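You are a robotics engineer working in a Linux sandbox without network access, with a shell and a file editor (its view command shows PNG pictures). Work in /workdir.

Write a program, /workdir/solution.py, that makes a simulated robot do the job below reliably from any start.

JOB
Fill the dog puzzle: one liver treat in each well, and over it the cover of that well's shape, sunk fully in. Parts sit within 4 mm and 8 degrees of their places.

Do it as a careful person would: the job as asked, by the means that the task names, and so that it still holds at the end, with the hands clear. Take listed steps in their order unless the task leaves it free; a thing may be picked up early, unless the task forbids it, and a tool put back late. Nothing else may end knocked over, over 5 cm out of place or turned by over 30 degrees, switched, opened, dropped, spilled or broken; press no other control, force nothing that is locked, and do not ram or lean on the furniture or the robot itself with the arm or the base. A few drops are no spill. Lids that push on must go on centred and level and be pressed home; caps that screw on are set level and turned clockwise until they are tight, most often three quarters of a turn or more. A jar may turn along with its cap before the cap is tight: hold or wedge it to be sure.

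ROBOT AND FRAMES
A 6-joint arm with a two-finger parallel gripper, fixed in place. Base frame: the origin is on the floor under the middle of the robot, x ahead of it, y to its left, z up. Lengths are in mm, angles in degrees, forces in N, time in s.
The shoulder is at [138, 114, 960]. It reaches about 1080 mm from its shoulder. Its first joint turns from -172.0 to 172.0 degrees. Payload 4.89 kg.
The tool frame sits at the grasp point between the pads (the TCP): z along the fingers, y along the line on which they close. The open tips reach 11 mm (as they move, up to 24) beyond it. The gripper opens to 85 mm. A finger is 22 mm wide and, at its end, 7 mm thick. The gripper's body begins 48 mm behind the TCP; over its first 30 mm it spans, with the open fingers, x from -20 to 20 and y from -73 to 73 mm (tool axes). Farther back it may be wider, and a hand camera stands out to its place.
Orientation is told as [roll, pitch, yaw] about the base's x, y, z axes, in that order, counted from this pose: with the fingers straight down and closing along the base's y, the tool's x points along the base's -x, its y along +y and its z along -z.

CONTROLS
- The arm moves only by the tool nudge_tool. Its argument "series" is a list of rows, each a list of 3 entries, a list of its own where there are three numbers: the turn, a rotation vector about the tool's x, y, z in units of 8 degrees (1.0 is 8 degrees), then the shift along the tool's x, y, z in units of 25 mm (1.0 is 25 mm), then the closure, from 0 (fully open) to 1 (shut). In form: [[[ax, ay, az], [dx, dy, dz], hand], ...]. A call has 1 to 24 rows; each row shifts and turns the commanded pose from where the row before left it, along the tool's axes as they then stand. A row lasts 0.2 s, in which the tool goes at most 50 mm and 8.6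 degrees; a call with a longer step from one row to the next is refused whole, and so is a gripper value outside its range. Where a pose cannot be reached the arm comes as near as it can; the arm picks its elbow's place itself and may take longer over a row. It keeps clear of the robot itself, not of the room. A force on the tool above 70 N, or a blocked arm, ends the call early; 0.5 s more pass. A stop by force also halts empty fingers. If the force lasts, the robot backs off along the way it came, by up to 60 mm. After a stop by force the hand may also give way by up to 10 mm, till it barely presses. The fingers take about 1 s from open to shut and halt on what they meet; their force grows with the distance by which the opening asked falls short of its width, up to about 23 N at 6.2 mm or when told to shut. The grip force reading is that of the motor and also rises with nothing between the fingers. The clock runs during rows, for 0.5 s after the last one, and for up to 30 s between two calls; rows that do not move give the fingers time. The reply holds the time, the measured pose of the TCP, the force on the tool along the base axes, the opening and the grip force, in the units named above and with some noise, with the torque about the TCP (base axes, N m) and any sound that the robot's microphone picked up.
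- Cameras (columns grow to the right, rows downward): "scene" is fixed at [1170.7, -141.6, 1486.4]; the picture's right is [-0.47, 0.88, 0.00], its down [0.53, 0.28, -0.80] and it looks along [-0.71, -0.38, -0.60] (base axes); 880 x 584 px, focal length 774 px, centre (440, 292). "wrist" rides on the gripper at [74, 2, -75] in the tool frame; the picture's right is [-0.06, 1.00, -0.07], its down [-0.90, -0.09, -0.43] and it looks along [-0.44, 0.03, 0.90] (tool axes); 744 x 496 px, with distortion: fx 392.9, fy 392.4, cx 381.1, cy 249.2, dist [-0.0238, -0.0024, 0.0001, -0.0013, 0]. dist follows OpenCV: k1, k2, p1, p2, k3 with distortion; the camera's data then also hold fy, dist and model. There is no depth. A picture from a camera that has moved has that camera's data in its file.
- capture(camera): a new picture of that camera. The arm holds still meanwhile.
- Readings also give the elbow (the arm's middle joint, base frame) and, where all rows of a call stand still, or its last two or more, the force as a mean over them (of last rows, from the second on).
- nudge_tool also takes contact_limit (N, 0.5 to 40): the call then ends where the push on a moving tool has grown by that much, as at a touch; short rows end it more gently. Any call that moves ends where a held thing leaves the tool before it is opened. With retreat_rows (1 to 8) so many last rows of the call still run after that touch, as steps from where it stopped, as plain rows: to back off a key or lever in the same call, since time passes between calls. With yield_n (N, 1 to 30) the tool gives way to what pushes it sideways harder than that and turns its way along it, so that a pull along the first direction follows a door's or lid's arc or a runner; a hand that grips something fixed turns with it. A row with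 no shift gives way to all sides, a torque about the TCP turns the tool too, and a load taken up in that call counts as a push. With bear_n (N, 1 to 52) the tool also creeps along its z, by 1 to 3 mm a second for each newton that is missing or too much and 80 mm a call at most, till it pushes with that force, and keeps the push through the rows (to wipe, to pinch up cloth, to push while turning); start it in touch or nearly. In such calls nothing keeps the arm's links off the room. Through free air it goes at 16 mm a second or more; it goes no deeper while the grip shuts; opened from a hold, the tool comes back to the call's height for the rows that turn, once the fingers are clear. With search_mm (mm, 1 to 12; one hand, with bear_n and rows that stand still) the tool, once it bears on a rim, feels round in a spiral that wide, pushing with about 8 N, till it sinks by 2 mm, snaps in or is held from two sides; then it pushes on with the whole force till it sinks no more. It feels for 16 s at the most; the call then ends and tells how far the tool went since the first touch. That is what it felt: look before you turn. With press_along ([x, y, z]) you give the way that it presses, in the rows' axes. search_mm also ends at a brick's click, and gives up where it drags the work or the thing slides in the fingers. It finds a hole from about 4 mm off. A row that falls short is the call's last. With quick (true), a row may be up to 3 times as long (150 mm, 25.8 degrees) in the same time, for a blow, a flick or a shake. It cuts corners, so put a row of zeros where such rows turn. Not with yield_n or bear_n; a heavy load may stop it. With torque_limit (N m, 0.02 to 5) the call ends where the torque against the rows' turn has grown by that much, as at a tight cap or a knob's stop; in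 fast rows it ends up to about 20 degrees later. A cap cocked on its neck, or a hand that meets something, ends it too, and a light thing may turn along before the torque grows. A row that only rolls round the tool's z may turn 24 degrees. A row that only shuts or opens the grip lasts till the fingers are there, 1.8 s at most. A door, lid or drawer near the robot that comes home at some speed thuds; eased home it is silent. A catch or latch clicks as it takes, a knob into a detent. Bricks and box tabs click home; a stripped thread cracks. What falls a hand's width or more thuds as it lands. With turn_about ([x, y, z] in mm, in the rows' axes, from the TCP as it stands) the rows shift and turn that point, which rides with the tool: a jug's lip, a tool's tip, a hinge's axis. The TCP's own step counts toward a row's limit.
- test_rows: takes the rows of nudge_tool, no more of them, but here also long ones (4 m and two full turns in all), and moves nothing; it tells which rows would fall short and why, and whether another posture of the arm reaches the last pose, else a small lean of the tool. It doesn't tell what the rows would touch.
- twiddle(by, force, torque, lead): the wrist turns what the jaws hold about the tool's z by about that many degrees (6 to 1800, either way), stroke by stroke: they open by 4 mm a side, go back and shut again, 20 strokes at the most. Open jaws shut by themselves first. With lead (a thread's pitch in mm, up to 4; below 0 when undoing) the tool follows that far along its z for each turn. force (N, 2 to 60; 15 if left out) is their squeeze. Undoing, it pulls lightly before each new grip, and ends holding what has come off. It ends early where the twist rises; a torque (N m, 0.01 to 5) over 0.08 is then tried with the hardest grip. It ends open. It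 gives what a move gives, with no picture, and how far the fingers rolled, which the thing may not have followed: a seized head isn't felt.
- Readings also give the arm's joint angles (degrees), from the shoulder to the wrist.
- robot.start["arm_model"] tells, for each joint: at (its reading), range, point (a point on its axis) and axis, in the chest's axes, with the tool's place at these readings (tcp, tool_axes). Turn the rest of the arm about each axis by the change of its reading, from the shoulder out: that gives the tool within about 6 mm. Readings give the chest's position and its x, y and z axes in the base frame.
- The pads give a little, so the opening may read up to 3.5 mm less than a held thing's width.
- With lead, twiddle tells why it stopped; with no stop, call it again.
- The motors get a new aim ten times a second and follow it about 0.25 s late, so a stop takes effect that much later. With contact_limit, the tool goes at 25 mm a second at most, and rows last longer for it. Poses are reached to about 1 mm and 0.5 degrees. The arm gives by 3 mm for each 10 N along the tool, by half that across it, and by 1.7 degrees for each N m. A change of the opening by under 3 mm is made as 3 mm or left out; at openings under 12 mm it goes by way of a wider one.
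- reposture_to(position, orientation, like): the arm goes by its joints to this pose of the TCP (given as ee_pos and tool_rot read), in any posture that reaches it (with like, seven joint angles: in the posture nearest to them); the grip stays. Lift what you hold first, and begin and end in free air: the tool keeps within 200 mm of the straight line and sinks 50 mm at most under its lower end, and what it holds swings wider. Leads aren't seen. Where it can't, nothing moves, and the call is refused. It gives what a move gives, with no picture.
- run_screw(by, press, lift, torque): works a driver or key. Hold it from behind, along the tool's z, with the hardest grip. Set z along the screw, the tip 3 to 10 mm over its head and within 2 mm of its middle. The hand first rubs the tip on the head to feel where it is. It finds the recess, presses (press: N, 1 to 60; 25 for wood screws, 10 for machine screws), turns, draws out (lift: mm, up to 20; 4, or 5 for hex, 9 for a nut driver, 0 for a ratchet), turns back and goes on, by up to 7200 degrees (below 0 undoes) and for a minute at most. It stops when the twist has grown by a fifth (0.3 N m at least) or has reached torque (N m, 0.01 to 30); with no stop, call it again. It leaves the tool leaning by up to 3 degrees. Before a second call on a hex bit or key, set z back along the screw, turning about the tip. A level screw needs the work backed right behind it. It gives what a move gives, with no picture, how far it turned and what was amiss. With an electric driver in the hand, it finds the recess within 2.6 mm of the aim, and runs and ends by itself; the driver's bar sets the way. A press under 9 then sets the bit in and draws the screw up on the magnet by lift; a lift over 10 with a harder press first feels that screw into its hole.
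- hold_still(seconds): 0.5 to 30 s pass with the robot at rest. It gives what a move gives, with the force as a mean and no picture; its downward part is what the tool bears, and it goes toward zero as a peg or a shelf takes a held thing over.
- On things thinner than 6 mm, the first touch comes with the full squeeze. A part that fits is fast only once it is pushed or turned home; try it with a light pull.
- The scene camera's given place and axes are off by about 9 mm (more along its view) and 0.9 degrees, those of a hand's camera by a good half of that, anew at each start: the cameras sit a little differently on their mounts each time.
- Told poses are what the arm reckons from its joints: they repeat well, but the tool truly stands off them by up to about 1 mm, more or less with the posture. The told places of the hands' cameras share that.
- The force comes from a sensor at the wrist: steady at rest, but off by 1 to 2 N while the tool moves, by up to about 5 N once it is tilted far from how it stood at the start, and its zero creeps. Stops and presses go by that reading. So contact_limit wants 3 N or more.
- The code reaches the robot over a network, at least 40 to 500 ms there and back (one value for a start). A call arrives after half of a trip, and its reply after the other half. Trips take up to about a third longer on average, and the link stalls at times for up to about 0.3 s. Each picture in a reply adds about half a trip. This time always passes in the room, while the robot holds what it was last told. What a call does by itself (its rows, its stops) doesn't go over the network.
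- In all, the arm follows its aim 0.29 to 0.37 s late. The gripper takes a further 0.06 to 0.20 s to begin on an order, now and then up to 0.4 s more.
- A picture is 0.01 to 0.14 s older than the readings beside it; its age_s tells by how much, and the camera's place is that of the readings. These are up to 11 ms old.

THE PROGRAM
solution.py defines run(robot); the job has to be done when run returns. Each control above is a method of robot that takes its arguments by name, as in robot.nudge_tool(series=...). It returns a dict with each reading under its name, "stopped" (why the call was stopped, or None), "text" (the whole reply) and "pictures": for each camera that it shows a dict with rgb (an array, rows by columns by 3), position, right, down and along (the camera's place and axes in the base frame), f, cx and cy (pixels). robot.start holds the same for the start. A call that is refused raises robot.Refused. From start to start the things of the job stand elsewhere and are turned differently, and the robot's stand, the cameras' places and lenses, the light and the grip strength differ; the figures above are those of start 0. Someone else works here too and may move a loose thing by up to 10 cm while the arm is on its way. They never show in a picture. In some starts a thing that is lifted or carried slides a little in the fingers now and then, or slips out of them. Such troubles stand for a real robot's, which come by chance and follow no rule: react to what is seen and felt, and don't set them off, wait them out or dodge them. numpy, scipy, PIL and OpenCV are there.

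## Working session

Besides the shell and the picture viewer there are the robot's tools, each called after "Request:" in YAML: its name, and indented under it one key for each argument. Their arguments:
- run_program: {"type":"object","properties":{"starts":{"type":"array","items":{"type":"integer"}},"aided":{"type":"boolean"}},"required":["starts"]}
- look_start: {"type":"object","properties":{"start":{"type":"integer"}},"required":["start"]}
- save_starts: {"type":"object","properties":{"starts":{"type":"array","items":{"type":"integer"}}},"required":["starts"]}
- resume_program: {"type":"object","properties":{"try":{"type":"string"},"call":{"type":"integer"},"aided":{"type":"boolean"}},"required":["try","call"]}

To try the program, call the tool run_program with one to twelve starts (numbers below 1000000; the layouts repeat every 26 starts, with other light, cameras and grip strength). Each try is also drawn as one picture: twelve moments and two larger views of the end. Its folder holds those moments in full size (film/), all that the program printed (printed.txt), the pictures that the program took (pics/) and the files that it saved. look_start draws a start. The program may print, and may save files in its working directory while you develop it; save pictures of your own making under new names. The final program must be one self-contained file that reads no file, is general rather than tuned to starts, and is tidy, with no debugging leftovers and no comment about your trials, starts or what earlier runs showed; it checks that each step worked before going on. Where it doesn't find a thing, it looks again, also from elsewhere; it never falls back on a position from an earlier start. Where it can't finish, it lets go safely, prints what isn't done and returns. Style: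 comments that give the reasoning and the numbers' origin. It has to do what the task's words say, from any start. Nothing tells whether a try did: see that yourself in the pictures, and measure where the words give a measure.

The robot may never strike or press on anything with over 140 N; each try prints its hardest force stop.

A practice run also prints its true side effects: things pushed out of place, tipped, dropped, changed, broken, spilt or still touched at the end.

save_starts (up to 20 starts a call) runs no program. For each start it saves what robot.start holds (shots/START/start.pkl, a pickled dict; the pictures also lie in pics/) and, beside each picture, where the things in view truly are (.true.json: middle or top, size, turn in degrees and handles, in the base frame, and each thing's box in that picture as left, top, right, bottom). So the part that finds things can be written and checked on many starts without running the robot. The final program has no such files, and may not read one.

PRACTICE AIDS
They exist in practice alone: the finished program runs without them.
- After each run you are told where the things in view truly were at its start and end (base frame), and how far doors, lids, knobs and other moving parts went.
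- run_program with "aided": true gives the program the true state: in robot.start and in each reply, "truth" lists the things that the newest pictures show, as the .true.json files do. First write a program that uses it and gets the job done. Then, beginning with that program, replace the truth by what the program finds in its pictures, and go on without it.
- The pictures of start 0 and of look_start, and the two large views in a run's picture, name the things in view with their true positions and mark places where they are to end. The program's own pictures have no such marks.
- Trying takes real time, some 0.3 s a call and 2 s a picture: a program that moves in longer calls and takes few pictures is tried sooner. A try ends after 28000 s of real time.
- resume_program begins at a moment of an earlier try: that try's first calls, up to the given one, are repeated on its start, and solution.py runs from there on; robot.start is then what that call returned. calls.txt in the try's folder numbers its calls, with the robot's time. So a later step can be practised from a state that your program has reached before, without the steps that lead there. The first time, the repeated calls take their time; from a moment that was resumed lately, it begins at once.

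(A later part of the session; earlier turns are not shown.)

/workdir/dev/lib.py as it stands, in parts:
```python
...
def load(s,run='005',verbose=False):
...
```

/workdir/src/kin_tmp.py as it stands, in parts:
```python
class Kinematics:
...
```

```bash
cd /workdir && cat src/20_vision.py src/kin_tmp.py
```

```text
# ----------------------------------------------------------------------------------------------
# Seeing. Colours and light change too much to be trusted, so things are placed by fitting their
# edges to the pictures; colour only proposes where to try.
# ----------------------------------------------------------------------------------------------
BINS = 12           # edge directions told apart in the coarse search


def tip_reach(opening):
    """How far the fingertips reach beyond the TCP: an arc from 11 mm (open) to 24 mm (shut)."""
    return 24 - 13 * ((opening - 10) / 75) ** 2


def sample(image, uv):
    """The image at pixel positions given as an array of shape (rows, columns, 2)."""
    return cv2.remap(image, uv.astype(np.float32), None, cv2.INTER_LINEAR,
                     borderMode=cv2.BORDER_REPLICATE)


def camera_pose(picture):
    axes = np.column_stack([picture["right"], picture["down"], picture["along"]])
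    return pose(picture["position"], Rotation.from_matrix(axes).as_matrix())


class Mount:
    """The hand camera's pose in the tool frame: as told, and as measured on the tray."""

    def __init__(self, told):
        self.told, self.true = told, told.copy()


class View:
    """A picture with its camera. A hand picture also knows where the tool and fingers were."""

    def __init__(self, picture, mount=None, opening=85.0):
        self.mount, self.told = mount, camera_pose(picture)
        self.focal = np.array([picture["f"], picture.get("fy", picture["f"])])
        self.centre = np.array([picture["cx"], picture["cy"]])
        self.distortion = picture.get("dist", np.zeros(5))
        self.size = np.array(picture["rgb"].shape[1::-1])
        self.usable = np.zeros(picture["rgb"].shape[:2], np.uint8)
        self.usable[4:-4, 4:-4] = 1
        if mount:
            self.tool = self.told @ inverse(mount.told)
            self.blank_fingers(opening)
        # Logarithms make contrast independent of the light. The two colour differences count
        # more than brightness, since shadows hardly show in them.
        r, g, b = cv2.split(np.log(picture["rgb"].astype(np.float32) + 25))
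        self.colour = cv2.merge([cv2.GaussianBlur((r + g + b) / 3, (0, 0), 0.9),
                                 cv2.GaussianBlur(1.5 * (r - g), (0, 0), 1.2),
                                 cv2.GaussianBlur((r + g) / 2 - b, (0, 0), 1.2)])
        dx = cv2.Scharr(self.colour, -1, 1, 0, scale=1 / 32)
        dy = cv2.Scharr(self.colour, -1, 0, 1, scale=1 / 32)
        self.tensor = cv2.merge([(dx * dx).sum(2), (dx * dy).sum(2), (dy * dy).sum(2)])
        # Most of a picture is plain, so the median gradient measures the grain.
        self.grain = max(8 * np.median(self.tensor[::4, ::4, ::2].sum(2)), 0.012 ** 2)
        self.spread = {}

    @property
    def camera(self):
        return self.tool @ self.mount.true if self.mount else self.told

    def blank_fingers(self, opening):
        inner, tip = opening / 2 - 1.5, tip_reach(opening) + 1.5
        pad = [(12.5, inner, tip), (12.5, inner + 11, tip), (14, inner + 20, tip - 22),
               (12.5, inner, tip - 42), (16, inner + 30, tip - 42)]
        links = [(21, inner + 4, tip - 40), (21, inner + 36, tip - 40), (21, 75, -48), (21, 0, -48)]
        for side in (1, -1):
            for piece in (pad, links):
                corners = np.array([(s * x, side * y, z) for x, y, z in piece for s in (1, -1)])
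                X = apply(inverse(self.mount.true), corners)
                uv = X[:, :2] / X[:, 2:] * self.focal + self.centre
                cv2.fillConvexPoly(self.usable, cv2.convexHull(uv.astype(np.int32)), 0)

    def project(self, points):
        X = apply(inverse(self.camera), points)
        # Far outside the picture the lens polynomial would fold back into it: hence the clip.
        x, y = np.moveaxis(np.clip(X[..., :2] / np.maximum(X[..., 2:], 1e-3), -1.3, 1.3), -1, 0)
        k1, k2, p1, p2, k3 = self.distortion
        r = x * x + y * y
        radial = 1 + r * (k1 + r * (k2 + r * k3))
        return np.stack([x * radial + 2 * p1 * x * y + p2 * (r + 2 * x * x),
                         y * radial + 2 * p2 * x * y + p1 * (r + 2 * y * y)],
                        axis=-1) * self.focal + self.centre

    def shows(self, uv):
        i = np.clip(np.rint(uv), 0, self.size - 1).astype(int)
        return self.usable[i[..., 1], i[..., 0]] > 0

    def sees(self, points):
        return self.shows(self.project(points))

    def range_to(self, point):
        return np.linalg.norm(point - self.camera[:3, 3])

    def outline(self, edges, T, scale):
        """A thing's edges as points in the room, their pixels and their normals in the picture."""
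        points, tangents = edges(apply(inverse(T), self.camera[:3, 3]) / scale)
        both = apply(T, np.stack([points, points + 0.1 * tangents]) * scale)
        uv, ahead = self.project(both)
        return both[0], uv, unit((ahead - uv)[:, ::-1] * [-1, 1])

    def nearest_edges(self, uv, normals, reach):
        """Offset (px) along each normal to the likeliest edge there, and its clearness (0 to 1)."""
        steps = np.arange(-np.ceil(reach) - 1, np.ceil(reach) + 2)
        xx, xy, yy = np.moveaxis(sample(self.tensor, uv[:, None] + steps[:, None] * normals[:, None]),
                                 -1, 0)
        nx, ny = normals[:, :1], normals[:, 1:]
        across = np.maximum(xx * nx * nx + 2 * xy * nx * ny + yy * ny * ny, 0)
        clear = across / (across + self.grain) * (across / (xx + yy + 1e-12)) ** 4
        slope = np.sqrt(across)
        a, b, c = slope[:, :-2], slope[:, 1:-1], slope[:, 2:]
        offset = steps[1:-1] + np.clip(0.5 * (a - c) / (a - 2 * b + c - 1e-9), -0.5, 0.5)
        clear = clear[:, 1:-1] * (b >= a) * (b > c)
        best = np.argmax(clear * b ** 0.3 * np.exp(-(offset / reach) ** 2), axis=1)
        rows = np.arange(len(uv))
        return offset[rows, best], clear[rows, best]

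    def edge_maps(self, reach):
        """Per edge direction: how clearly such an edge runs within reach (px) of each pixel."""
        if reach not in self.spread:
            xx, xy, yy = cv2.split(self.tensor)
            energy = xx + yy + 1e-12
            clear = energy / (energy + 3 * self.grain) * self.usable
            disc = cv2.getStructuringElement(cv2.MORPH_ELLIPSE, (2 * reach - 1, 2 * reach - 1))
            maps = []
            for c, s, _ in ring(2 * BINS)[:BINS].tolist():
                aligned = cv2.pow((xx * c * c + 2 * xy * c * s + yy * s * s) / energy, 8)
                maps.append(cv2.GaussianBlur(cv2.dilate(clear * aligned, disc), (0, 0), reach / 2))
            self.spread[reach] = (255 * np.array(maps)).astype(np.uint8)
        return self.spread[reach]


def edge_equations(view, edges, T, scale, reach):
    """Weighted linear equations that draw a thing's edges onto those of a picture. The unknowns:
    its shift and turn (6), its growth (1), and the camera's shift and turn on its mount (6)."""
    points, uv, normals = view.outline(edges, T, scale)
    offset, clear = view.nearest_edges(uv, normals, reach)
    camera = view.camera
    X = apply(inverse(camera), points)
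    depth = np.maximum(X[:, 2:], 1)
    pull = np.column_stack([normals, -(normals * X[:, :2] / depth).sum(1)]) * view.focal[0] / depth
    world, lever = pull @ camera[:3, :3].T, points - T[:3, 3]
    rows = np.column_stack([world, np.radians(np.cross(lever, world)), (lever * world).sum(1),
                            -pull, -np.radians(np.cross(X, pull))])
    weight = np.sqrt(view.shows(uv) * clear) / (1 + (2 * offset / reach) ** 2)
    return rows * weight[:, None], offset * weight


def agreement(views, edges, T, scale, tolerance=0.6):
    """The share of a thing's edges that the pictures show within about tolerance mm."""
    found = shown = total = 0
    for view in views:
        _, uv, normals = view.outline(edges, T, scale)
        width = max(1.0, tolerance * view.focal[0] / view.range_to(T[:3, 3]))
        offset, clear = view.nearest_edges(uv, normals, 1.5 * width)
        usable = view.shows(uv)
        found += np.sum(usable * clear * np.exp(-0.5 * (offset / width) ** 2))
        shown, total = shown + usable.sum(), total + len(uv)
    return found / max(shown, 0.4 * total, 1)


def refine(views, edges, T, scale, slack, prior=None, reaches=(3, 2, 2, 1.3, 1.3, 0.8, 0.8)):
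    """Fit a pose to the pictures, seeking edges within a shrinking reach (mm). slack tells how
    far (mm, degrees) it may stray from the prior pose, along and about the axes given with it."""
    prior, axes = prior or (T, np.eye(3))
    stiff = np.kron(np.eye(2), axes.T) / np.array(slack, float)[:, None]
    for reach in reaches:
        away = np.r_[T[:3, 3] - prior[:3, 3], turn_of(T[:3, :3] @ prior[:3, :3].T)]
        pieces = [(stiff, -stiff @ away)]
        for view in views:
            pixels = max(2.0, reach * view.focal[0] / view.range_to(T[:3, 3]))
            rows, offset = edge_equations(view, edges, T, scale, pixels)
            pieces.append((rows[:, :6], offset))
        step = np.linalg.lstsq(*join(pieces), rcond=None)[0]
        T = pose(T[:3, 3] + step[:3], turn(step[3:]) @ T[:3, :3])
    return T


def slide(views, edges, guesses, scale, radius, keep, axes=np.eye(3)[:2], step=1.5):
    """Coarse search: slide each guessed pose over a grid, and return the best few of them."""
    line = np.arange(-radius, radius + 0.1, step)
    shifts = np.stack(np.meshgrid(line, line), -1).reshape(-1, 2) @ axes
    middle = guesses[0][:3, 3]
    totals = np.zeros((len(guesses), len(shifts)))
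    for view in views:
        maps = view.edge_maps(int(np.clip(step * view.focal[0] / view.range_to(middle), 1, 5)))
        for total, T in zip(totals, guesses):
            points, uv, normals = view.outline(edges, T, scale)
            centre = points.mean(0)
            moves = np.rint(view.project(centre + shifts) - view.project(centre)).astype(int)
            uv = np.rint(uv).astype(int)
            u = np.clip(uv[:, :1] + moves[:, 0], 0, view.size[0] - 1)
            v = np.clip(uv[:, 1:] + moves[:, 1], 0, view.size[1] - 1)
            direction = np.rint(np.arctan2(normals[:, 1:], normals[:, :1]) / np.pi * BINS)
            total += maps[direction.astype(int) % BINS, v, u].mean(0)
    order = np.argsort(-totals.max(1))[:keep]
    return [shifted(guesses[i], shifts[totals[i].argmax()]) for i in order]


def level_grid(middle, half, cell):
    """Points of a level square, as an array like a picture."""
    line = np.arange(-half, half + cell, cell)
    x, y = np.meshgrid(line, line)
    return np.dstack([x, y, 0 * x]) + middle


def peaks(score, count, apart):
    """Indices of the highest local maxima."""
    top = (score == cv2.dilate(score, np.ones((2 * apart + 1,) * 2, np.uint8))) & (score > 0)
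    return sorted(zip(*np.nonzero(top)), key=lambda i: -score[i])[:count]


def spot_tray(view, middle, half, count):
    """Rough (match, pose, scale) guesses of the tray: the picture is laid flat on the level of
    its top, and searched for a light slab with six darker wells."""
    cell = 3.0
    grid = level_grid(middle, half, cell)
    uv = view.project(grid)

    def detail(image):
        return cv2.GaussianBlur(image, (0, 0), 0.8) - cv2.GaussianBlur(image, (0, 0), 6)

    # The tanh keeps black pits, bright covers and glare from outweighing the faint well walls.
    flat = np.tanh(detail(sample(view.colour, uv)[..., 0]) / 0.1) * view.shows(uv)
    patch = level_grid(np.zeros(3), 150, cell)
    best, which, trials = np.zeros(flat.shape, np.float32), np.zeros(flat.shape, int), []
    for scale in (0.93, 1.0, 1.07):
        model = sum(-1.0 * (RIM[name].distance(patch / scale - [x, y, 0]) < 0)
                    - (PIT.distance(patch / scale - [x, y, 0]) < 0) * 0.5
                    for name, (x, y) in WELLS.items())
        model = np.tanh(detail(model) / 0.3) * (TRAY.distance(patch / scale) < 0)
        model = (model / abs(model).sum()).astype(np.float32)
        for yaw in range(0, 360, 5):
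            spin = cv2.getRotationMatrix2D(((len(patch) - 1) / 2,) * 2, -yaw, 1)
            score = cv2.filter2D(flat, -1, cv2.warpAffine(model, spin, model.shape),
                                 borderType=cv2.BORDER_CONSTANT)
            which[score > best] = len(trials)
            best = np.maximum(best, score)
            trials.append((yaw, scale))
    return [(best[i], pose(grid[i]) @ yawed(trials[which[i]][0]), trials[which[i]][1])
            for i in peaks(best, count, 30)]


def calibrate(views, T, scale, reaches):
    """Fit the tray's pose and scale together with the hand camera's place on its mount. Views
    with the hand turned and leaned in different ways tell the two apart."""
    mount = views[0].mount
    # The tray is level; the mount is told to some 5 mm and half a degree.
    stiff = np.diag(1 / np.array([1e3, 1e3, 30, 0.02, 0.02, 1e3, 0.1, 3, 3, 3, 0.3, 0.3, 0.3]))
    for reach in reaches:
        off = inverse(mount.told) @ mount.true
        away = np.r_[0, 0, 0, np.degrees(np.cross(UP, T[:3, 2])), 0, off[:3, 3], turn_of(off[:3, :3])]
        pieces = [edge_equations(view, tray_edges, T, scale, reach) for view in views]
        step = np.linalg.lstsq(*join(pieces + [(stiff, -stiff @ away)]), rcond=None)[0]
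        T = pose(T[:3, 3] + step[:3], turn(step[3:6]) @ T[:3, :3])
        scale *= 1 + step[6]
        mount.true = mount.true @ pose(step[7:10], turn(step[10:]))
    return T, scale


class Kinematics:
    def __init__(self, start):
        model = start["arm_model"]
        point, axis = np.array(model["point"]), np.array(model["axis"])
        side = axis[1]
        self.base = point[0] + start["chest position"]
        self.upper = np.linalg.norm(np.cross(point[3] - point[1], side))
        self.fore = np.linalg.norm(np.cross(point[4] - point[3], side))
        self.offset = (point[5] - point[0]) @ side
        self.wrist = abs((point[6] - point[5]) @ axis[5])
        self.hand = (np.array(model["tcp"]) - point[5]) @ axis[6]
        self.limits = np.array(model["range"])[[0, 1, 3, 4, 5, 6]] + [3, -3]
        self.limits[2, 0] = 9
        self.limits[4] = 25, 155

    def joints(self, T):
        x, z = T[:3, 0], T[:3, 2]
        p = T[:3, 3] - self.hand * z - self.base
        r = np.hypot(p[0], p[1])
        if r < 2 * self.offset:
            return None
        pan = np.arctan2(p[1], p[0]) - np.arcsin(self.offset / r)
        out = np.array([np.cos(pan), np.sin(pan), 0])
        side = np.array([-out[1], out[0], 0])
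        pitch = np.arctan2(z @ out, -z[2])
        link = out * np.cos(pitch) + UP * np.sin(pitch)
        w = p - self.wrist * link
        a, h = w @ out, w[2]
        c = (a * a + h * h - self.upper ** 2 - self.fore ** 2) / (2 * self.upper * self.fore)
        if abs(c) > 1:
            return None
        elbow = np.arccos(c)
        lift = np.arctan2(a, h) - np.arctan2(self.fore * np.sin(elbow), self.upper + self.fore * c)
        roll = np.arctan2(link @ T[:3, 1], -link @ x)
        q = np.degrees([pan, lift, elbow, lift + elbow + pitch, np.arccos(z @ side), roll])
        return q if np.all((q >= self.limits[:, 0]) & (q <= self.limits[:, 1])) else None

    def tool(self, q):
        pan, lift, elbow, wrist, swing, roll = np.radians(q)
        out = np.array([np.cos(pan), np.sin(pan), 0])
        side = np.array([-out[1], out[0], 0])
        pitch = wrist - lift - elbow
        link = out * np.cos(pitch) + UP * np.sin(pitch)
        z = side * np.cos(swing) + (out * np.sin(pitch) - UP * np.cos(pitch)) * np.sin(swing)
        x = -link * np.cos(roll) - np.cross(z, link) * np.sin(roll)
        p = (self.base + self.offset * side + self.wrist * link + self.hand * z
             + self.upper * (out * np.sin(lift) + UP * np.cos(lift))
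             + self.fore * (out * np.sin(lift + elbow) + UP * np.cos(lift + elbow)))
        return pose(p, np.column_stack([x, np.cross(z, x), z]))


def told_pose(reading):
    rotation = Rotation.from_euler("xyz", reading["tool_rot"], degrees=True).as_matrix()
    return pose(reading["ee_pos"], rotation @ np.diag([-1.0, 1.0, -1.0]))

class Arm:
    def __init__(self, robot):
        self.robot = robot; self.kin = Kinematics(robot.start); self.reading = robot.start; self.closure = 0.; self.log=[]
    @property
    def pose(self): return told_pose(self.reading)
    @property
    def q(self): return np.array(self.reading["joint angles"])[[0, 1, 3, 4, 5, 6]]
    def follow(self, path, **kw):
        for i in range(0, len(path), 24):
            rows, last = [], self.pose
            for T in path[i:i + 24]:
                d = inverse(last) @ T
                rows.append([(turn_of(d[:3, :3]) / 8).tolist(), (d[:3, 3] / 25).tolist(), self.closure]); last = T
            self.reading = self.robot.nudge_tool(series=rows, **kw)
            if self.reading["stopped"]: break
        print('go', path[-1][:3,3].round(), (self.pose[:3,3]-path[-1][:3,3]).round(1), turn_of(self.pose[:3,:3]@path[-1][:3,:3].T).round(1), self.q, self.reading['stopped'], self.reading['ft_force'])
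    def travel(self, T):
        q0, q1 = self.q, self.kin.joints(T); T0=self.pose
        n = 1
        while True:
            path = [self.kin.tool(q0 + (q1 - q0) * k / n) for k in range(1, n)] + [T]
            g = np.array([gap(a, b) for a, b in zip([T0] + path, path)])
            if (g < [45, 7.8]).all(): break
            n += 1
        self.follow(path)
    def snap(self, tag, cam='wrist', **kw):
        r = dict(self.robot.capture(camera=cam)); r['tag'] = tag; r['last'] = {k: v for k, v in self.reading.items() if k != 'pictures'}; r.update(kw); self.log.append(r); return r
```

```bash
cd /workdir && cat dev/lib.py dev/t_parts.py && cat solution.py | tail -120
```

```text
import os,glob,pickle,json,time,sys
os.environ['OMP_NUM_THREADS']='1';os.environ['OPENBLAS_NUM_THREADS']='1'
for f in sorted(glob.glob('/workdir/src/[0-8]*.py')): exec(compile(open(f).read(),f,'exec'))
if 'Kinematics' not in globals(): exec(open('/workdir/src/kin_tmp.py').read())
np.set_printoptions(suppress=True,linewidth=200,precision=2)
def yaw_of(T): return np.degrees(np.arctan2(T[1,0],T[0,0]))
def wrap(a,p=360): return (a+p/2)%p-p/2
def draw(pic,view,items,centre=None,half=100,out=400):
    im=np.ascontiguousarray(np.clip(pic['rgb'][...,::-1]*1.4,0,255).astype(np.uint8))
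    if centre is None: k=1;o=np.zeros(2)
    else:
        k=out/(2*half);o=view.project(centre)-half
        im=cv2.warpAffine(im,np.array([[k,0,-k*o[0]],[0,k,-k*o[1]]]),(out,out),flags=cv2.INTER_CUBIC)
    for e,T,s in items:
        _,uv,_=view.outline(e,T,s)
        for p,ok in zip((uv-o)*k,view.shows(uv)): cv2.circle(im,tuple(np.rint(p*8).astype(int).tolist()),8,(255,255,0) if ok else (0,0,255),-1,cv2.LINE_AA,3)
    return im
def load(s,run='005',verbose=False):
    d=pickle.load(open(f'/workdir/shots/{s}/start.pkl','rb'))
    L=[l for l in pickle.load(open(f'/workdir/runs/{run}_start{s}/log.pkl','rb')) if 'wrist' in l['pictures']]
    m=Mount(inverse(told_pose(d))@camera_pose(d['pictures']['wrist']))
    t=json.load(open(f'/workdir/shots/{s}/pics/000_scene.true.json'))['things']
    c=np.array(t[0]['centre']); c[2]=805
    v=View(L[0]['pictures']['wrist'],m)
    mt,T,sc=spot_tray(v,c,200,1)[0]
    V=[v]; T,sc=calibrate(V,T,sc,(8,6,4,3,2)); ag=[]
    for l in L:
        if l['tag']=='p':
            v=View(l['pictures']['wrist'],m); V.append(v)
            T,sc=calibrate(V,T,sc,(16,16,12,8,8,5,3) if len(V)<5 else (8,5,3))
    T,sc=calibrate(V,T,sc,(3,2,2,2))
    if verbose: print(s,round(mt,2),(T[:3,3]-[*t[0]['centre'][:2],t[0]['foot_top_z'][1]]),round(wrap(yaw_of(T)-t[0]['yaw']),2),round(sc*240-t[0]['size'][0],2),np.array([agreement([v],tray_edges,T,sc) for v in V]),(inverse(m.told)@m.true)[:3,3],turn_of((inverse(m.told)@m.true)[:3,:3]))
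    return d,L,m,T,sc,t
from lib import *
from multiprocessing import Pool
def locate(kind,views,xy,board,scale,radius=15):
    stands=[pose([*xy,board]),pose([*xy,board-BOARD])]
    if kind!=TREAT: stands+=[pose([*xy,board-4],turn(19*a)) for a in ring(8)]
    yaws=[0] if kind=='round' else range(0,PERIOD[kind],10)
    e=edges_of(kind)
    G=slide(views,e,[S@yawed(y) for S in stands for y in yaws],scale,radius,6)
    slack=(5,5,1,.3,.3,20) if kind==TREAT else (5,5,5,10,10,20)
    F=[refine(views,e,T,scale,slack) for T in G]
    return max(((agreement(views,e,T,scale),T) for T in F),key=lambda a:a[0])
def job(s):
    d,L,m,P,sc,t=load(s); C=[l for l in L if l['tag']=='c']; out=[]; txt=''; t0=time.time()
    for th in t[1:13]:
        ls=[l for l in C if l['thing']['centre']==th['centre']]; V=[View(l['pictures']['wrist'],m) for l in ls]
        kind=TREAT if 'liver' in th['name'] else th['name'].split()[0]
        a,T=locate(kind,V,np.array(th['centre'][:2])+[5,-4],P[2,3]-33*sc,sc)
        mid=[0,{'heart':-1.9,'house':3.45}.get(kind,0),8 if kind==TREAT else 15]
        e=apply(T,np.array(mid)*sc)-th['centre']
        txt+=f" {kind[:3]} {a:.2f} {np.linalg.norm(e):.1f}"+(f" Y{wrap(yaw_of(T)-th['yaw'],PERIOD[kind]):.0f}" if kind!='round' and abs(wrap(yaw_of(T)-th['yaw'],PERIOD[kind]))>1.5 else '')+(f" T{angle(T[:3,2],UP):.0f}/{th['tilt']}" if abs(angle(T[:3,2],UP)-th['tilt']%90)>1.5 else '')+'|'
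        out.append((kind,T,[l['pictures']['wrist'] for l in ls]))
    pickle.dump((m.told,m.true,P,sc,out),open(f'fit{s}.pkl','wb'))
    return f'{s} {time.time()-t0:.0f}s'+txt
if __name__=='__main__':
    for r in Pool(2).imap(job,range(1,13)): print(r)

def inverse(T):
    return pose(-T[:3, :3].T @ T[:3, 3], T[:3, :3].T)


def apply(T, points):
    return points @ T[:3, :3].T + T[:3, 3]


def gap(A, B):
    """Distance and angle between two poses."""
    return (np.linalg.norm(A[:3, 3] - B[:3, 3]),
            np.linalg.norm(turn_of(A[:3, :3].T @ B[:3, :3])))


class Kinematics:
    def __init__(self, start):
        model = start["arm_model"]
        point, axis = np.array(model["point"]), np.array(model["axis"])
        side = axis[1]
        self.base = point[0] + start["chest position"]
        self.upper = np.linalg.norm(np.cross(point[3] - point[1], side))
        self.fore = np.linalg.norm(np.cross(point[4] - point[3], side))
        self.offset = (point[5] - point[0]) @ side
        self.wrist = abs((point[6] - point[5]) @ axis[5])
        self.hand = (np.array(model["tcp"]) - point[5]) @ axis[6]
        self.limits = np.array(model["range"])[[0, 1, 3, 4, 5, 6]] + [3, -3]
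        self.limits[2, 0] = 9
        self.limits[4] = 25, 155

    def joints(self, T):
        x, z = T[:3, 0], T[:3, 2]
        p = T[:3, 3] - self.hand * z - self.base
        r = np.hypot(p[0], p[1])
        if r < 2 * self.offset:
            return None
        pan = np.arctan2(p[1], p[0]) - np.arcsin(self.offset / r)
        out = np.array([np.cos(pan), np.sin(pan), 0])
        side = np.array([-out[1], out[0], 0])
        pitch = np.arctan2(z @ out, -z[2])
        link = out * np.cos(pitch) + UP * np.sin(pitch)
        w = p - self.wrist * link
        a, h = w @ out, w[2]
        c = (a * a + h * h - self.upper ** 2 - self.fore ** 2) / (2 * self.upper * self.fore)
        if abs(c) > 1:
            return None
        elbow = np.arccos(c)
        lift = np.arctan2(a, h) - np.arctan2(self.fore * np.sin(elbow), self.upper + self.fore * c)
        roll = np.arctan2(link @ T[:3, 1], -link @ x)
        q = np.degrees([pan, lift, elbow, lift + elbow + pitch, np.arccos(z @ side), roll])
        return q if np.all((q >= self.limits[:, 0]) & (q <= self.limits[:, 1])) else None

    def tool(self, q):
        pan, lift, elbow, wrist, swing, roll = np.radians(q)
        out = np.array([np.cos(pan), np.sin(pan), 0])
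        side = np.array([-out[1], out[0], 0])
        pitch = wrist - lift - elbow
        link = out * np.cos(pitch) + UP * np.sin(pitch)
        z = side * np.cos(swing) + (out * np.sin(pitch) - UP * np.cos(pitch)) * np.sin(swing)
        x = -link * np.cos(roll) - np.cross(z, link) * np.sin(roll)
        p = (self.base + self.offset * side + self.wrist * link + self.hand * z
             + self.upper * (out * np.sin(lift) + UP * np.cos(lift))
             + self.fore * (out * np.sin(lift + elbow) + UP * np.cos(lift + elbow)))
        return pose(p, np.column_stack([x, np.cross(z, x), z]))


def told_pose(reading):
    rotation = Rotation.from_euler("xyz", reading["tool_rot"], degrees=True).as_matrix()
    return pose(reading["ee_pos"], rotation @ np.diag([-1.0, 1.0, -1.0]))

class Arm:
    def __init__(self, robot):
        self.robot = robot; self.kin = Kinematics(robot.start); self.reading = robot.start; self.closure = 0.; self.log=[]
    @property
    def pose(self): return told_pose(self.reading)
    @property
    def q(self): return np.array(self.reading["joint angles"])[[0, 1, 3, 4, 5, 6]]
    def follow(self, path, **kw):
        for i in range(0, len(path), 24):
            rows, last = [], self.pose
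            for T in path[i:i + 24]:
                d = inverse(last) @ T
                rows.append([(turn_of(d[:3, :3]) / 8).tolist(), (d[:3, 3] / 25).tolist(), self.closure]); last = T
            self.reading = self.robot.nudge_tool(series=rows, **kw)
            if self.reading["stopped"]: break

    def travel(self, T):
        q0, q1 = self.q, self.kin.joints(T); T0=self.pose
        n = 1
        while True:
            path = [self.kin.tool(q0 + (q1 - q0) * k / n) for k in range(1, n)] + [T]
            g = np.array([gap(a, b) for a, b in zip([T0] + path, path)])
            if (g < [45, 7.8]).all(): break
            n += 1
        self.follow(path)
    def snap(self, tag, cam='wrist', **kw):
        r = dict(self.robot.capture(camera=cam)); r['tag'] = tag; r['last'] = {k: v for k, v in self.reading.items() if k != 'pictures'}; r.update(kw); self.log.append(r); return r
import pickle
def run(robot):
    a=Arm(robot); f=open('ctl.txt','w')
    def rows(tag,series,**kw):
        a.reading=r=robot.nudge_tool(series=series,**kw); print(tag,r['clock'],r['ee_pos'],r['tool_rot'],r['ft_force'],r['opening'],r['gripper_force'],r['stopped'],[k for k in r if k not in robot.start],file=f); return r
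    Z=lambda h=0:[[0,0,0],[0,0,0],h]
    S=lambda x,y,z,h=0:[[0,0,0],[x/25,y/25,z/25],h]
    D=lambda p,yaw=0:pose(p,turn(UP*yaw)@np.diag([-1.,1,-1]))
    a.travel(D([580,-490,860])); print(a.reading['ee_pos'],file=f)
    for i in range(3): rows('zero',[Z()])
    for d in (.3,.3,.3,-.3,-.3,-.3,1,-1): rows(f'y{d}',[S(0,d,0)])
    for d in (30,-30): rows(f'y{d}',[S(0,d,0)]); rows('zero',[Z()])
    for h in (.5,.7,.75,.8): rows(f'h{h}',[Z(h)])
    rows('dn',[S(0,0,45,.8)])
    r=rows('touch',[S(0,0,2,.8)]*16,contact_limit=4); print(r['text'],file=f)
    rows('zero',[Z(.8)]*2); rows('up1',[S(0,0,-1,.8)]);rows('up1',[S(0,0,-1,.8)]);rows('up1',[S(0,0,-1,.8)])
    rows('up',[S(0,0,-30,.8)]*2)
    a.closure=.65
    for p,yaw,z in(([505,-432],-54,761+9+24),([727,-447],-54,761+15.5+24)):
        a.travel(D([*p,880],yaw)); a.travel(D([*p,z+10],yaw)); a.travel(D([*p,z-1],yaw))
        rows('shut',[Z(1)]); rows('lift',[S(0,0,-20,1)]*3); a.snap('held'); a.snap('held','scene')
        rows('dn',[S(0,0,25,1)]*2); rows('touch',[S(0,0,2,1)]*8,contact_limit=4); rows('open',[Z(.65)]); rows('up',[S(0,0,-30,.65)]*3)
    pickle.dump(a.log,open('log.pkl','wb')); f.close()
```

View /workdir/start0/pics/000_scene.png

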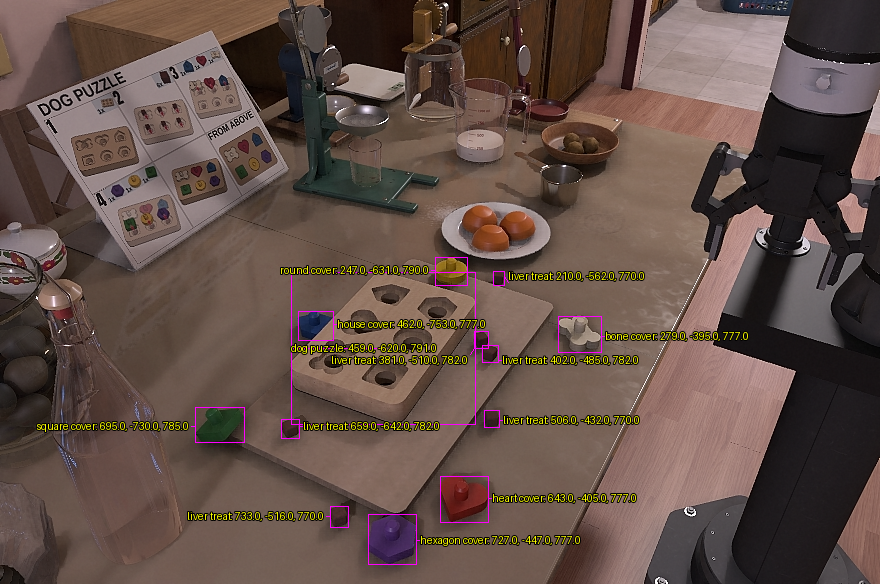

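View /workdir/start0/pics/000_wrist.png

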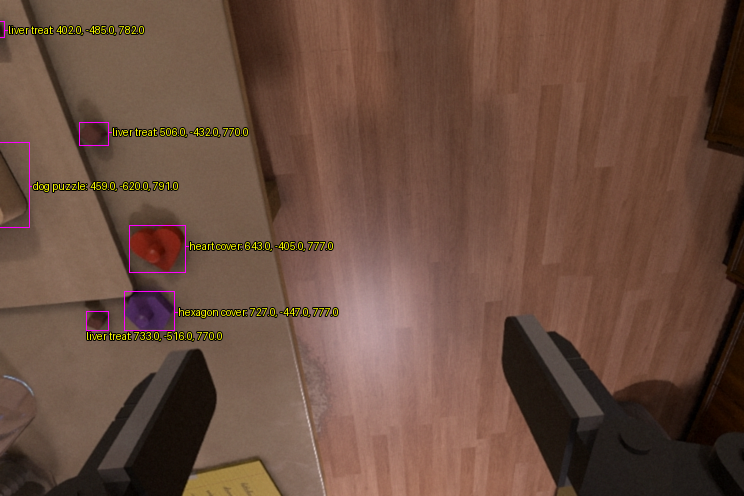

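```bash
cd /workdir/dev && cat > t_look.py <<'E'
from lib import *
L=pickle.load(open('/workdir/runs/006_start0/log.pkl','rb'))
ims=[l['pictures']['wrist']['rgb'] for l in L if 'wrist' in l['pictures']]
L=[l for l in pickle.load(open('/workdir/runs/005_start3/log.pkl','rb')) if 'wrist' in l['pictures']]
ims+=[l['pictures']['wrist']['rgb'] for l in L if l['tag'] in 'os']
cv2.imwrite('/workdir/pics/a.png',np.vstack([np.hstack(ims[i:i+2]) for i in (0,2,4)])[...,::-1])
print(json.dumps(json.load(open('/workdir/shots/3/pics/000_scene.true.json')))[:2500])
d=pickle.load(open('/workdir/shots/3/start.pkl','rb')); print(d.keys()); print(d['arm_model'])
k=Kinematics(d); print(vars(k))
E
python3 t_look.py; cat t_prop.py; cat ../runs/006_start0/ctl.txt | cut -c1-250
```

```text
{"time_s": 0.0, "things": [{"name": "dog puzzle", "centre": [594.0, -575.0, 788.0], "size": [241.0, 160.0, 33.0], "yaw": -160.0, "tilt": 0, "foot_top_z": [771.0, 805.0], "box": [353, 274, 496, 439]}, {"name": "liver treat", "centre": [796.0, -467.0, 779.0], "size": [16.0, 16.0, 16.0], "yaw": 153.0, "tilt": 0, "foot_top_z": [771.0, 787.0], "box": [407, 498, 423, 516]}, {"name": "liver treat", "centre": [525.0, -416.0, 767.0], "size": [16.0, 16.0, 16.0], "yaw": 71.0, "tilt": 0, "foot_top_z": [759.0, 775.0], "box": [540, 365, 555, 381]}, {"name": "liver treat", "centre": [484.0, -485.0, 779.0], "size": [16.0, 16.0, 16.0], "yaw": -164.0, "tilt": 0, "foot_top_z": [771.0, 787.0], "box": [513, 320, 525, 335]}, {"name": "liver treat", "centre": [560.0, -462.0, 779.0], "size": [16.0, 16.0, 16.0], "yaw": -111.0, "tilt": 0, "foot_top_z": [771.0, 787.0], "box": [501, 363, 515, 380]}, {"name": "liver treat", "centre": [613.0, -397.0, 767.0], "size": [16.0, 16.0, 16.0], "yaw": 129.0, "tilt": 0, "foot_top_z": [759.0, 775.0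], "box": [524, 418, 538, 434]}, {"name": "liver treat", "centre": [418.0, -434.0, 767.0], "size": [16.0, 16.0, 16.0], "yaw": -6.0, "tilt": 0, "foot_top_z": [759.0, 775.0], "box": [561, 308, 575, 323]}, {"name": "bone cover", "centre": [288.0, -494.0, 782.0], "size": [61.0, 44.0, 30.0], "yaw": -99.0, "tilt": 25, "foot_top_z": [759.0, 805.0], "box": [548, 231, 589, 259]}, {"name": "heart cover", "centre": [715.0, -331.0, 774.0], "size": [55.0, 51.0, 30.0], "yaw": -88.0, "tilt": 0, "foot_top_z": [759.0, 789.0], "box": [516, 494, 559, 538]}, {"name": "house cover", "centre": [381.0, -669.0, 786.0], "size": [42.0, 49.0, 30.0], "yaw": -112.0, "tilt": 0, "foot_top_z": [771.0, 802.0], "box": [437, 220, 468, 248]}, {"name": "square cover", "centre": [384.0, -561.0, 786.0], "size": [43.0, 43.0, 30.0], "yaw": -55.0, "tilt": 0, "foot_top_z": [771.0, 802.0], "box": [491, 251, 521, 278]}, {"name": "round cover", "centre": [824.0, -604.0, 786.0], "size": [49.0, 49.0, 30.0], "yaw": 122.0, "tilt": 0, "foot_top_z": [771.0, 802.0], "box": [296, 453, 335, 492]}, {"name": "hexagon cover", "centre": [758.0, -425.0, 786.0], "size": [53.0, 47.0, 30.0], "yaw": -79.0, "tilt": 0, "foot_top_z": [771.0, 802.0], "box": [440, 478, 480, 522]}, {"name": "orange half", "centre": [223.0, -664.0, 785.0], "size": [68.0, 68.0, 33.0], "yaw": -67.0, "tilt": 9, "foot_top_z": [762.0, 808.0], "box": [479, 166, 518, 197]}, {"name": "orange half", "centre": [163.0, -689.0, 785.0], "size": [68.0, 
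dict_keys(['stopped', 'text', 'clock', 'ee_pos', 'tool_rot', 'ft_force', 'torque', 'opening', 'gripper_force', 'joint angles', 'elbow', 'chest position', 'chest axes', 'pictures', 'arm_model'])
{'at': [-85.83, -7.13, 0.0, 101.42, 94.34, 90.02, -85.87], 'range': [[-170.0, 170.0], [-95.0, 112.0], [0.0, 0.0], [2.0, 164.0], [-66.0, 273.0], [-170.0, 170.0], [-175.0, 175.0]], 'point': [[60.0, 0.0, 0.0], [197.6, 10.0, 0.0], [197.6, 10.0, 0.0], [63.2, 53.1, 421.7], [91.5, -336.8, 392.3], [218.2, -327.5, 392.3], [225.5, -427.4, 292.4]], 'axis': [[0.0, 0.0, 1.0], [0.9974, 0.0726, 0.0], [0.0, 0.0, 0.0], [0.9974, 0.0726, 0.0], [-0.9974, -0.0726, 0.0], [-0.0726, 0.9974, -0.0008], [-0.0002, -0.0008, -1.0]], 'slides': [False, False, False, False, False, False, False], 'tcp': [225.4, -427.5, 150.4], 'tool_axes': [[-1.0, -0.0007, 0.0002], [-0.0007, 1.0, -0.0008], [-0.0002, -0.0008, -1.0]]}
{'base': array([ 60.1,   0. , 960.2]), 'upper': np.float64(425.002059479642), 'fore': np.float64(392.0448537923853), 'offset': np.float64(134.01217999999997), 'wrist': np.float64(100.09031999999998), 'hand': np.float64(241.97856000000002), 'limits': array([[-167.,  167.],
       [ -92.,  109.],
       [   9.,  161.],
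       [ -63.,  270.],
       [  25.,  155.],
       [-172.,  172.]])}
from lib import *
# colours of the parts, relative to the picture's own white-ish reference
for s in range(1,13):
    told,true,P,sc,out=pickle.load(open(f'fit{s}.pkl','rb')); m=Mount(told); m.true=true; txt=''
    for kind,T,pics in out[5:]:
        v=View(pics[0],m); pts=apply(T,sc*((ring(12)*13+12*UP) if kind!=TREAT else ring(12)*3+16*UP))
        c=np.median(sample(pics[0]['rgb'],v.project(pts)[None])[0],0); h=cv2.cvtColor(c[None,None].astype(np.float32)/255,cv2.COLOR_RGB2HSV)[0,0]
        txt+=f' {kind[:3]} {h[0]:3.0f} {h[1]:.2f} {h[2]:.2f}|'
    print(s,txt)
[580.2, -490.2, 859.7]
zero 4.1 [580.2, -489.5, 860.0] [0.0, 0.0, -0.1] [-0.3, -0.2, 0.4] 85.1 0.0 None ['mean force', "joints allow a turn about the tool's z of"]
zero 5.2 [580.2, -489.5, 860.0] [0.0, 0.0, -0.1] [-0.2, -0.4, 0.3] 85.1 0.0 None ['mean force', "joints allow a turn about the tool's z of"]
zero 6.5 [580.2, -489.5, 860.0] [0.0, 0.0, -0.1] [-0.6, 0.0, 0.3] 85.1 0.1 None ['mean force', "joints allow a turn about the tool's z of"]
y0.3 7.7 [580.2, -489.5, 860.0] [0.0, 0.0, -0.1] [-0.1, -0.3, 0.4] 85.1 0.1 None ["joints allow a turn about the tool's z of"]
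y0.3 8.9 [580.2, -489.5, 860.0] [0.0, 0.0, -0.1] [-0.3, -0.3, 0.3] 85.1 0.0 None ["joints allow a turn about the tool's z of"]
y0.3 10.1 [580.2, -489.5, 860.0] [0.0, 0.0, -0.1] [0.1, -0.4, 0.5] 85.1 0.1 None ["joints allow a turn about the tool's z of"]
y-0.3 11.3 [580.2, -489.5, 860.0] [0.0, 0.0, -0.1] [-0.1, -0.3, 0.5] 85.1 0.2 None ["joints allow a turn about the tool's z of"]
y-0.3 12.5 [580.2, -489.5, 860.0] [0.0, 0.0, -0.1] [-0.1, -0.3, 0.0] 85.1 0.1 None ["joints allow a turn about the tool's z of"]
y-0.3 13.7 [580.2, -489.5, 860.0] [0.0, 0.0, -0.1] [-0.3, -0.5, 0.3] 85.1 0.1 None ["joints allow a turn about the tool's z of"]
y1 14.9 [580.2, -489.5, 860.0] [0.0, 0.0, -0.1] [-0.2, 0.0, 0.5] 85.1 0.0 None ["joints allow a turn about the tool's z of"]
y-1 16.1 [580.2, -489.5, 860.0] [0.0, 0.0, -0.1] [-0.3, -0.5, 0.4] 85.1 0.1 None ["joints allow a turn about the tool's z of"]
y30 17.2 [580.2, -459.6, 860.7] [-0.1, -0.1, -0.1] [0.2, -0.5, 0.2] 85.1 0.0 None ["joints allow a turn about the tool's z of"]
zero 18.5 [580.2, -459.5, 860.2] [0.0, 0.0, -0.1] [-0.4, -0.8, 0.5] 85.1 0.0 None ['mean force', "joints allow a turn about the tool's z of"]
y-30 19.7 [580.5, -489.5, 860.3] [0.1, 0.0, 0.0] [0.2, -0.2, -0.4] 85.1 0.1 None ["joints allow a turn about the tool's z of"]
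zero 20.9 [580.4, -489.3, 860.3] [0.0, 0.0, -0.1] [0.3, 0.0, -0.4] 85.1 0.1 None ['mean force', "joints allow a turn about the tool's z of"]
h0.5 22.7 [580.4, -489.3, 860.3] [0.0, 0.0, -0.1] [0.2, -0.1, -0.3] 43.2 0.2 None ['mean force', "joints allow a turn about the tool's z of"]
h0.7 24.3 [580.4, -489.3, 860.3] [0.0, 0.0, -0.1] [0.2, 0.0, -0.5] 26.1 0.0 None ['mean force', "joints allow a turn about the tool's z of"]
h0.75 25.7 [580.4, -489.3, 860.3] [0.0, 0.0, -0.1] [0.1, 0.3, -0.1] 20.8 0.1 None ['mean force', "joints allow a turn about the tool's z of"]
h0.8 27.5 [580.4, -489.3, 860.3] [0.0, 0.0, -0.1] [0.1, 0.1, -0.3] 16.8 0.2 None ['mean force', "joints allow a turn about the tool's z of"]
dn 28.7 [580.6, -489.7, 815.3] [0.0, 0.0, -0.1] [0.1, -0.4, 0.3] 16.8 0.0 None ["joints allow a turn about the tool's z of"]
touch 31.8 [580.6, -489.7, 797.0] [0.0, 0.0, -0.1] [0.1, -0.9, 1.2] 16.8 0.1 stopped in row 11: the force on the tool changed by as much as was asked; the commanded pose now lies on the row's line, as far along as the tool got ["joints allow a turn a
clock: 31.8
ee_pos: [580.6, -489.7, 797.0]
tool_rot: [0.0, 0.0, -0.1]
ft_force: [0.1, -0.9, 1.2]
torque: [0.09, 0.0, 0.01]
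opening: 16.8
gripper_force: 0.1
joint angles: [-54.1, 42.6, 0.0, 84.1, 126.6, 90.0, -54.0]
elbow: [233.9, -228.9, 1273.0]
joints allow a turn about the tool's z of: [230.0, -120.0]
chest position: [-0.0, -0.0, 960.1]
chest axes: [[1.0, 0.0, 0.0], [0.0, 1.0, 0.0], [0.0, 0.0, 1.0]]
stopped in row 11: the force on the tool changed by as much as was asked; the commanded pose now lies on the row's line, as far along as the tool got
zero 33.2 [580.7, -489.7, 797.0] [0.0, -0.1, -0.1] [0.2, -0.6, 0.7] 16.8 0.1 None ['mean force', "joints allow a turn about the tool's z of"]
up1 34.5 [580.5, -489.9, 798.1] [0.0, 0.0, -0.1] [-0.2, -0.8, 0.4] 16.8 0.0 None ["joints allow a turn about the tool's z of"]
up1 35.6 [580.6, -489.8, 799.1] [0.0, 0.0, -0.1] [-0.3, -0.7, 0.3] 16.8 0.1 None ["joints allow a turn about the tool's z of"]
up1 36.9 [580.6, -489.5, 800.0] [0.0, 0.0, -0.1] [0.1, -0.6, 0.5] 16.8 0.0 None ["joints allow a turn about the tool's z of"]
up 38.3 [580.5, -489.4, 860.0] [0.0, -0.1, -0.1] [0.2, -0.5, 0.2] 16.8 0.1 None ["joints allow a turn about the tool's z of"]
shut 44.9 [504.8, -431.6, 793.6] [0.4, 0.2, -54.3] [0.4, -0.7, 1.1] 14.5 23.0 None ['mean force', "joints allow a turn about the tool's z of"]
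lift 46.5 [504.5, -431.3, 852.9] [0.3, 0.2, -54.3] [-0.1, -0.1, -0.4] 14.5 23.4 None ["joints allow a turn about the tool's z of"]
dn 49.0 [505.0, -431.8, 802.6] [0.3, 0.2, -54.3] [-0.2, -0.7, 0.2] 14.5 23.0 None ["joints allow a turn about the tool's z of"]
touch 51.4 [505.0, -432.1, 793.6] [0.3, 0.2, -54.3] [0.5, -0.3, 0.5] 14.5 22.9 stopped in row 7: the force on the tool changed by as much as was asked; the commanded pose now lies on the row's line, as far along as the tool got ["joints allow a turn 
open 53.0 [505.1, -431.6, 793.5] [0.4, 0.2, -54.3] [1.4, 1.8, 0.4] 29.0 0.0 None ['mean force', "joints allow a turn about the tool's z of"]
up 54.6 [504.5, -431.7, 883.4] [0.3, 0.1, -54.3] [0.0, 0.0, 0.0] 29.7 0.2 None ["joints allow a turn about the tool's z of"]
shut 61.3 [727.5, -447.0, 800.3] [-0.1, 0.0, -54.3] [0.1, -0.5, 0.0] 16.8 22.2 None ['mean force', "joints allow a turn about the tool's z of"]
lift 62.9 [727.4, -447.1, 860.3] [-0.1, 0.0, -54.3] [0.2, -0.7, -0.1] 16.8 22.9 None ["joints allow a turn about the tool's z of"]
dn 65.5 [727.5, -446.9, 809.8] [-0.1, 0.0, -54.3] [-0.1, -0.9, -0.1] 16.8 22.5 None ["joints allow a turn about the tool's z of"]
touch 67.9 [728.0, -447.4, 800.2] [-0.1, 0.0, -54.3] [0.3, -0.2, 0.4] 16.8 22.8 stopped in row 8: the force on the tool changed by as much as was asked; the commanded pose now lies on the row's line, as far along as the tool got ["joints allow a turn
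open 69.5 [728.0, -447.5, 800.2] [-0.1, 0.0, -54.3] [0.4, -0.1, 0.3] 30.0 0.1 None ['mean force', "joints allow a turn about the tool's z of"]
up 71.1 [726.9, -447.4, 890.1] [-0.1, -0.1, -54.3] [0.0, -0.2, -0.2] 30.0 0.0 None ["joints allow a turn about the tool's z of"]
```

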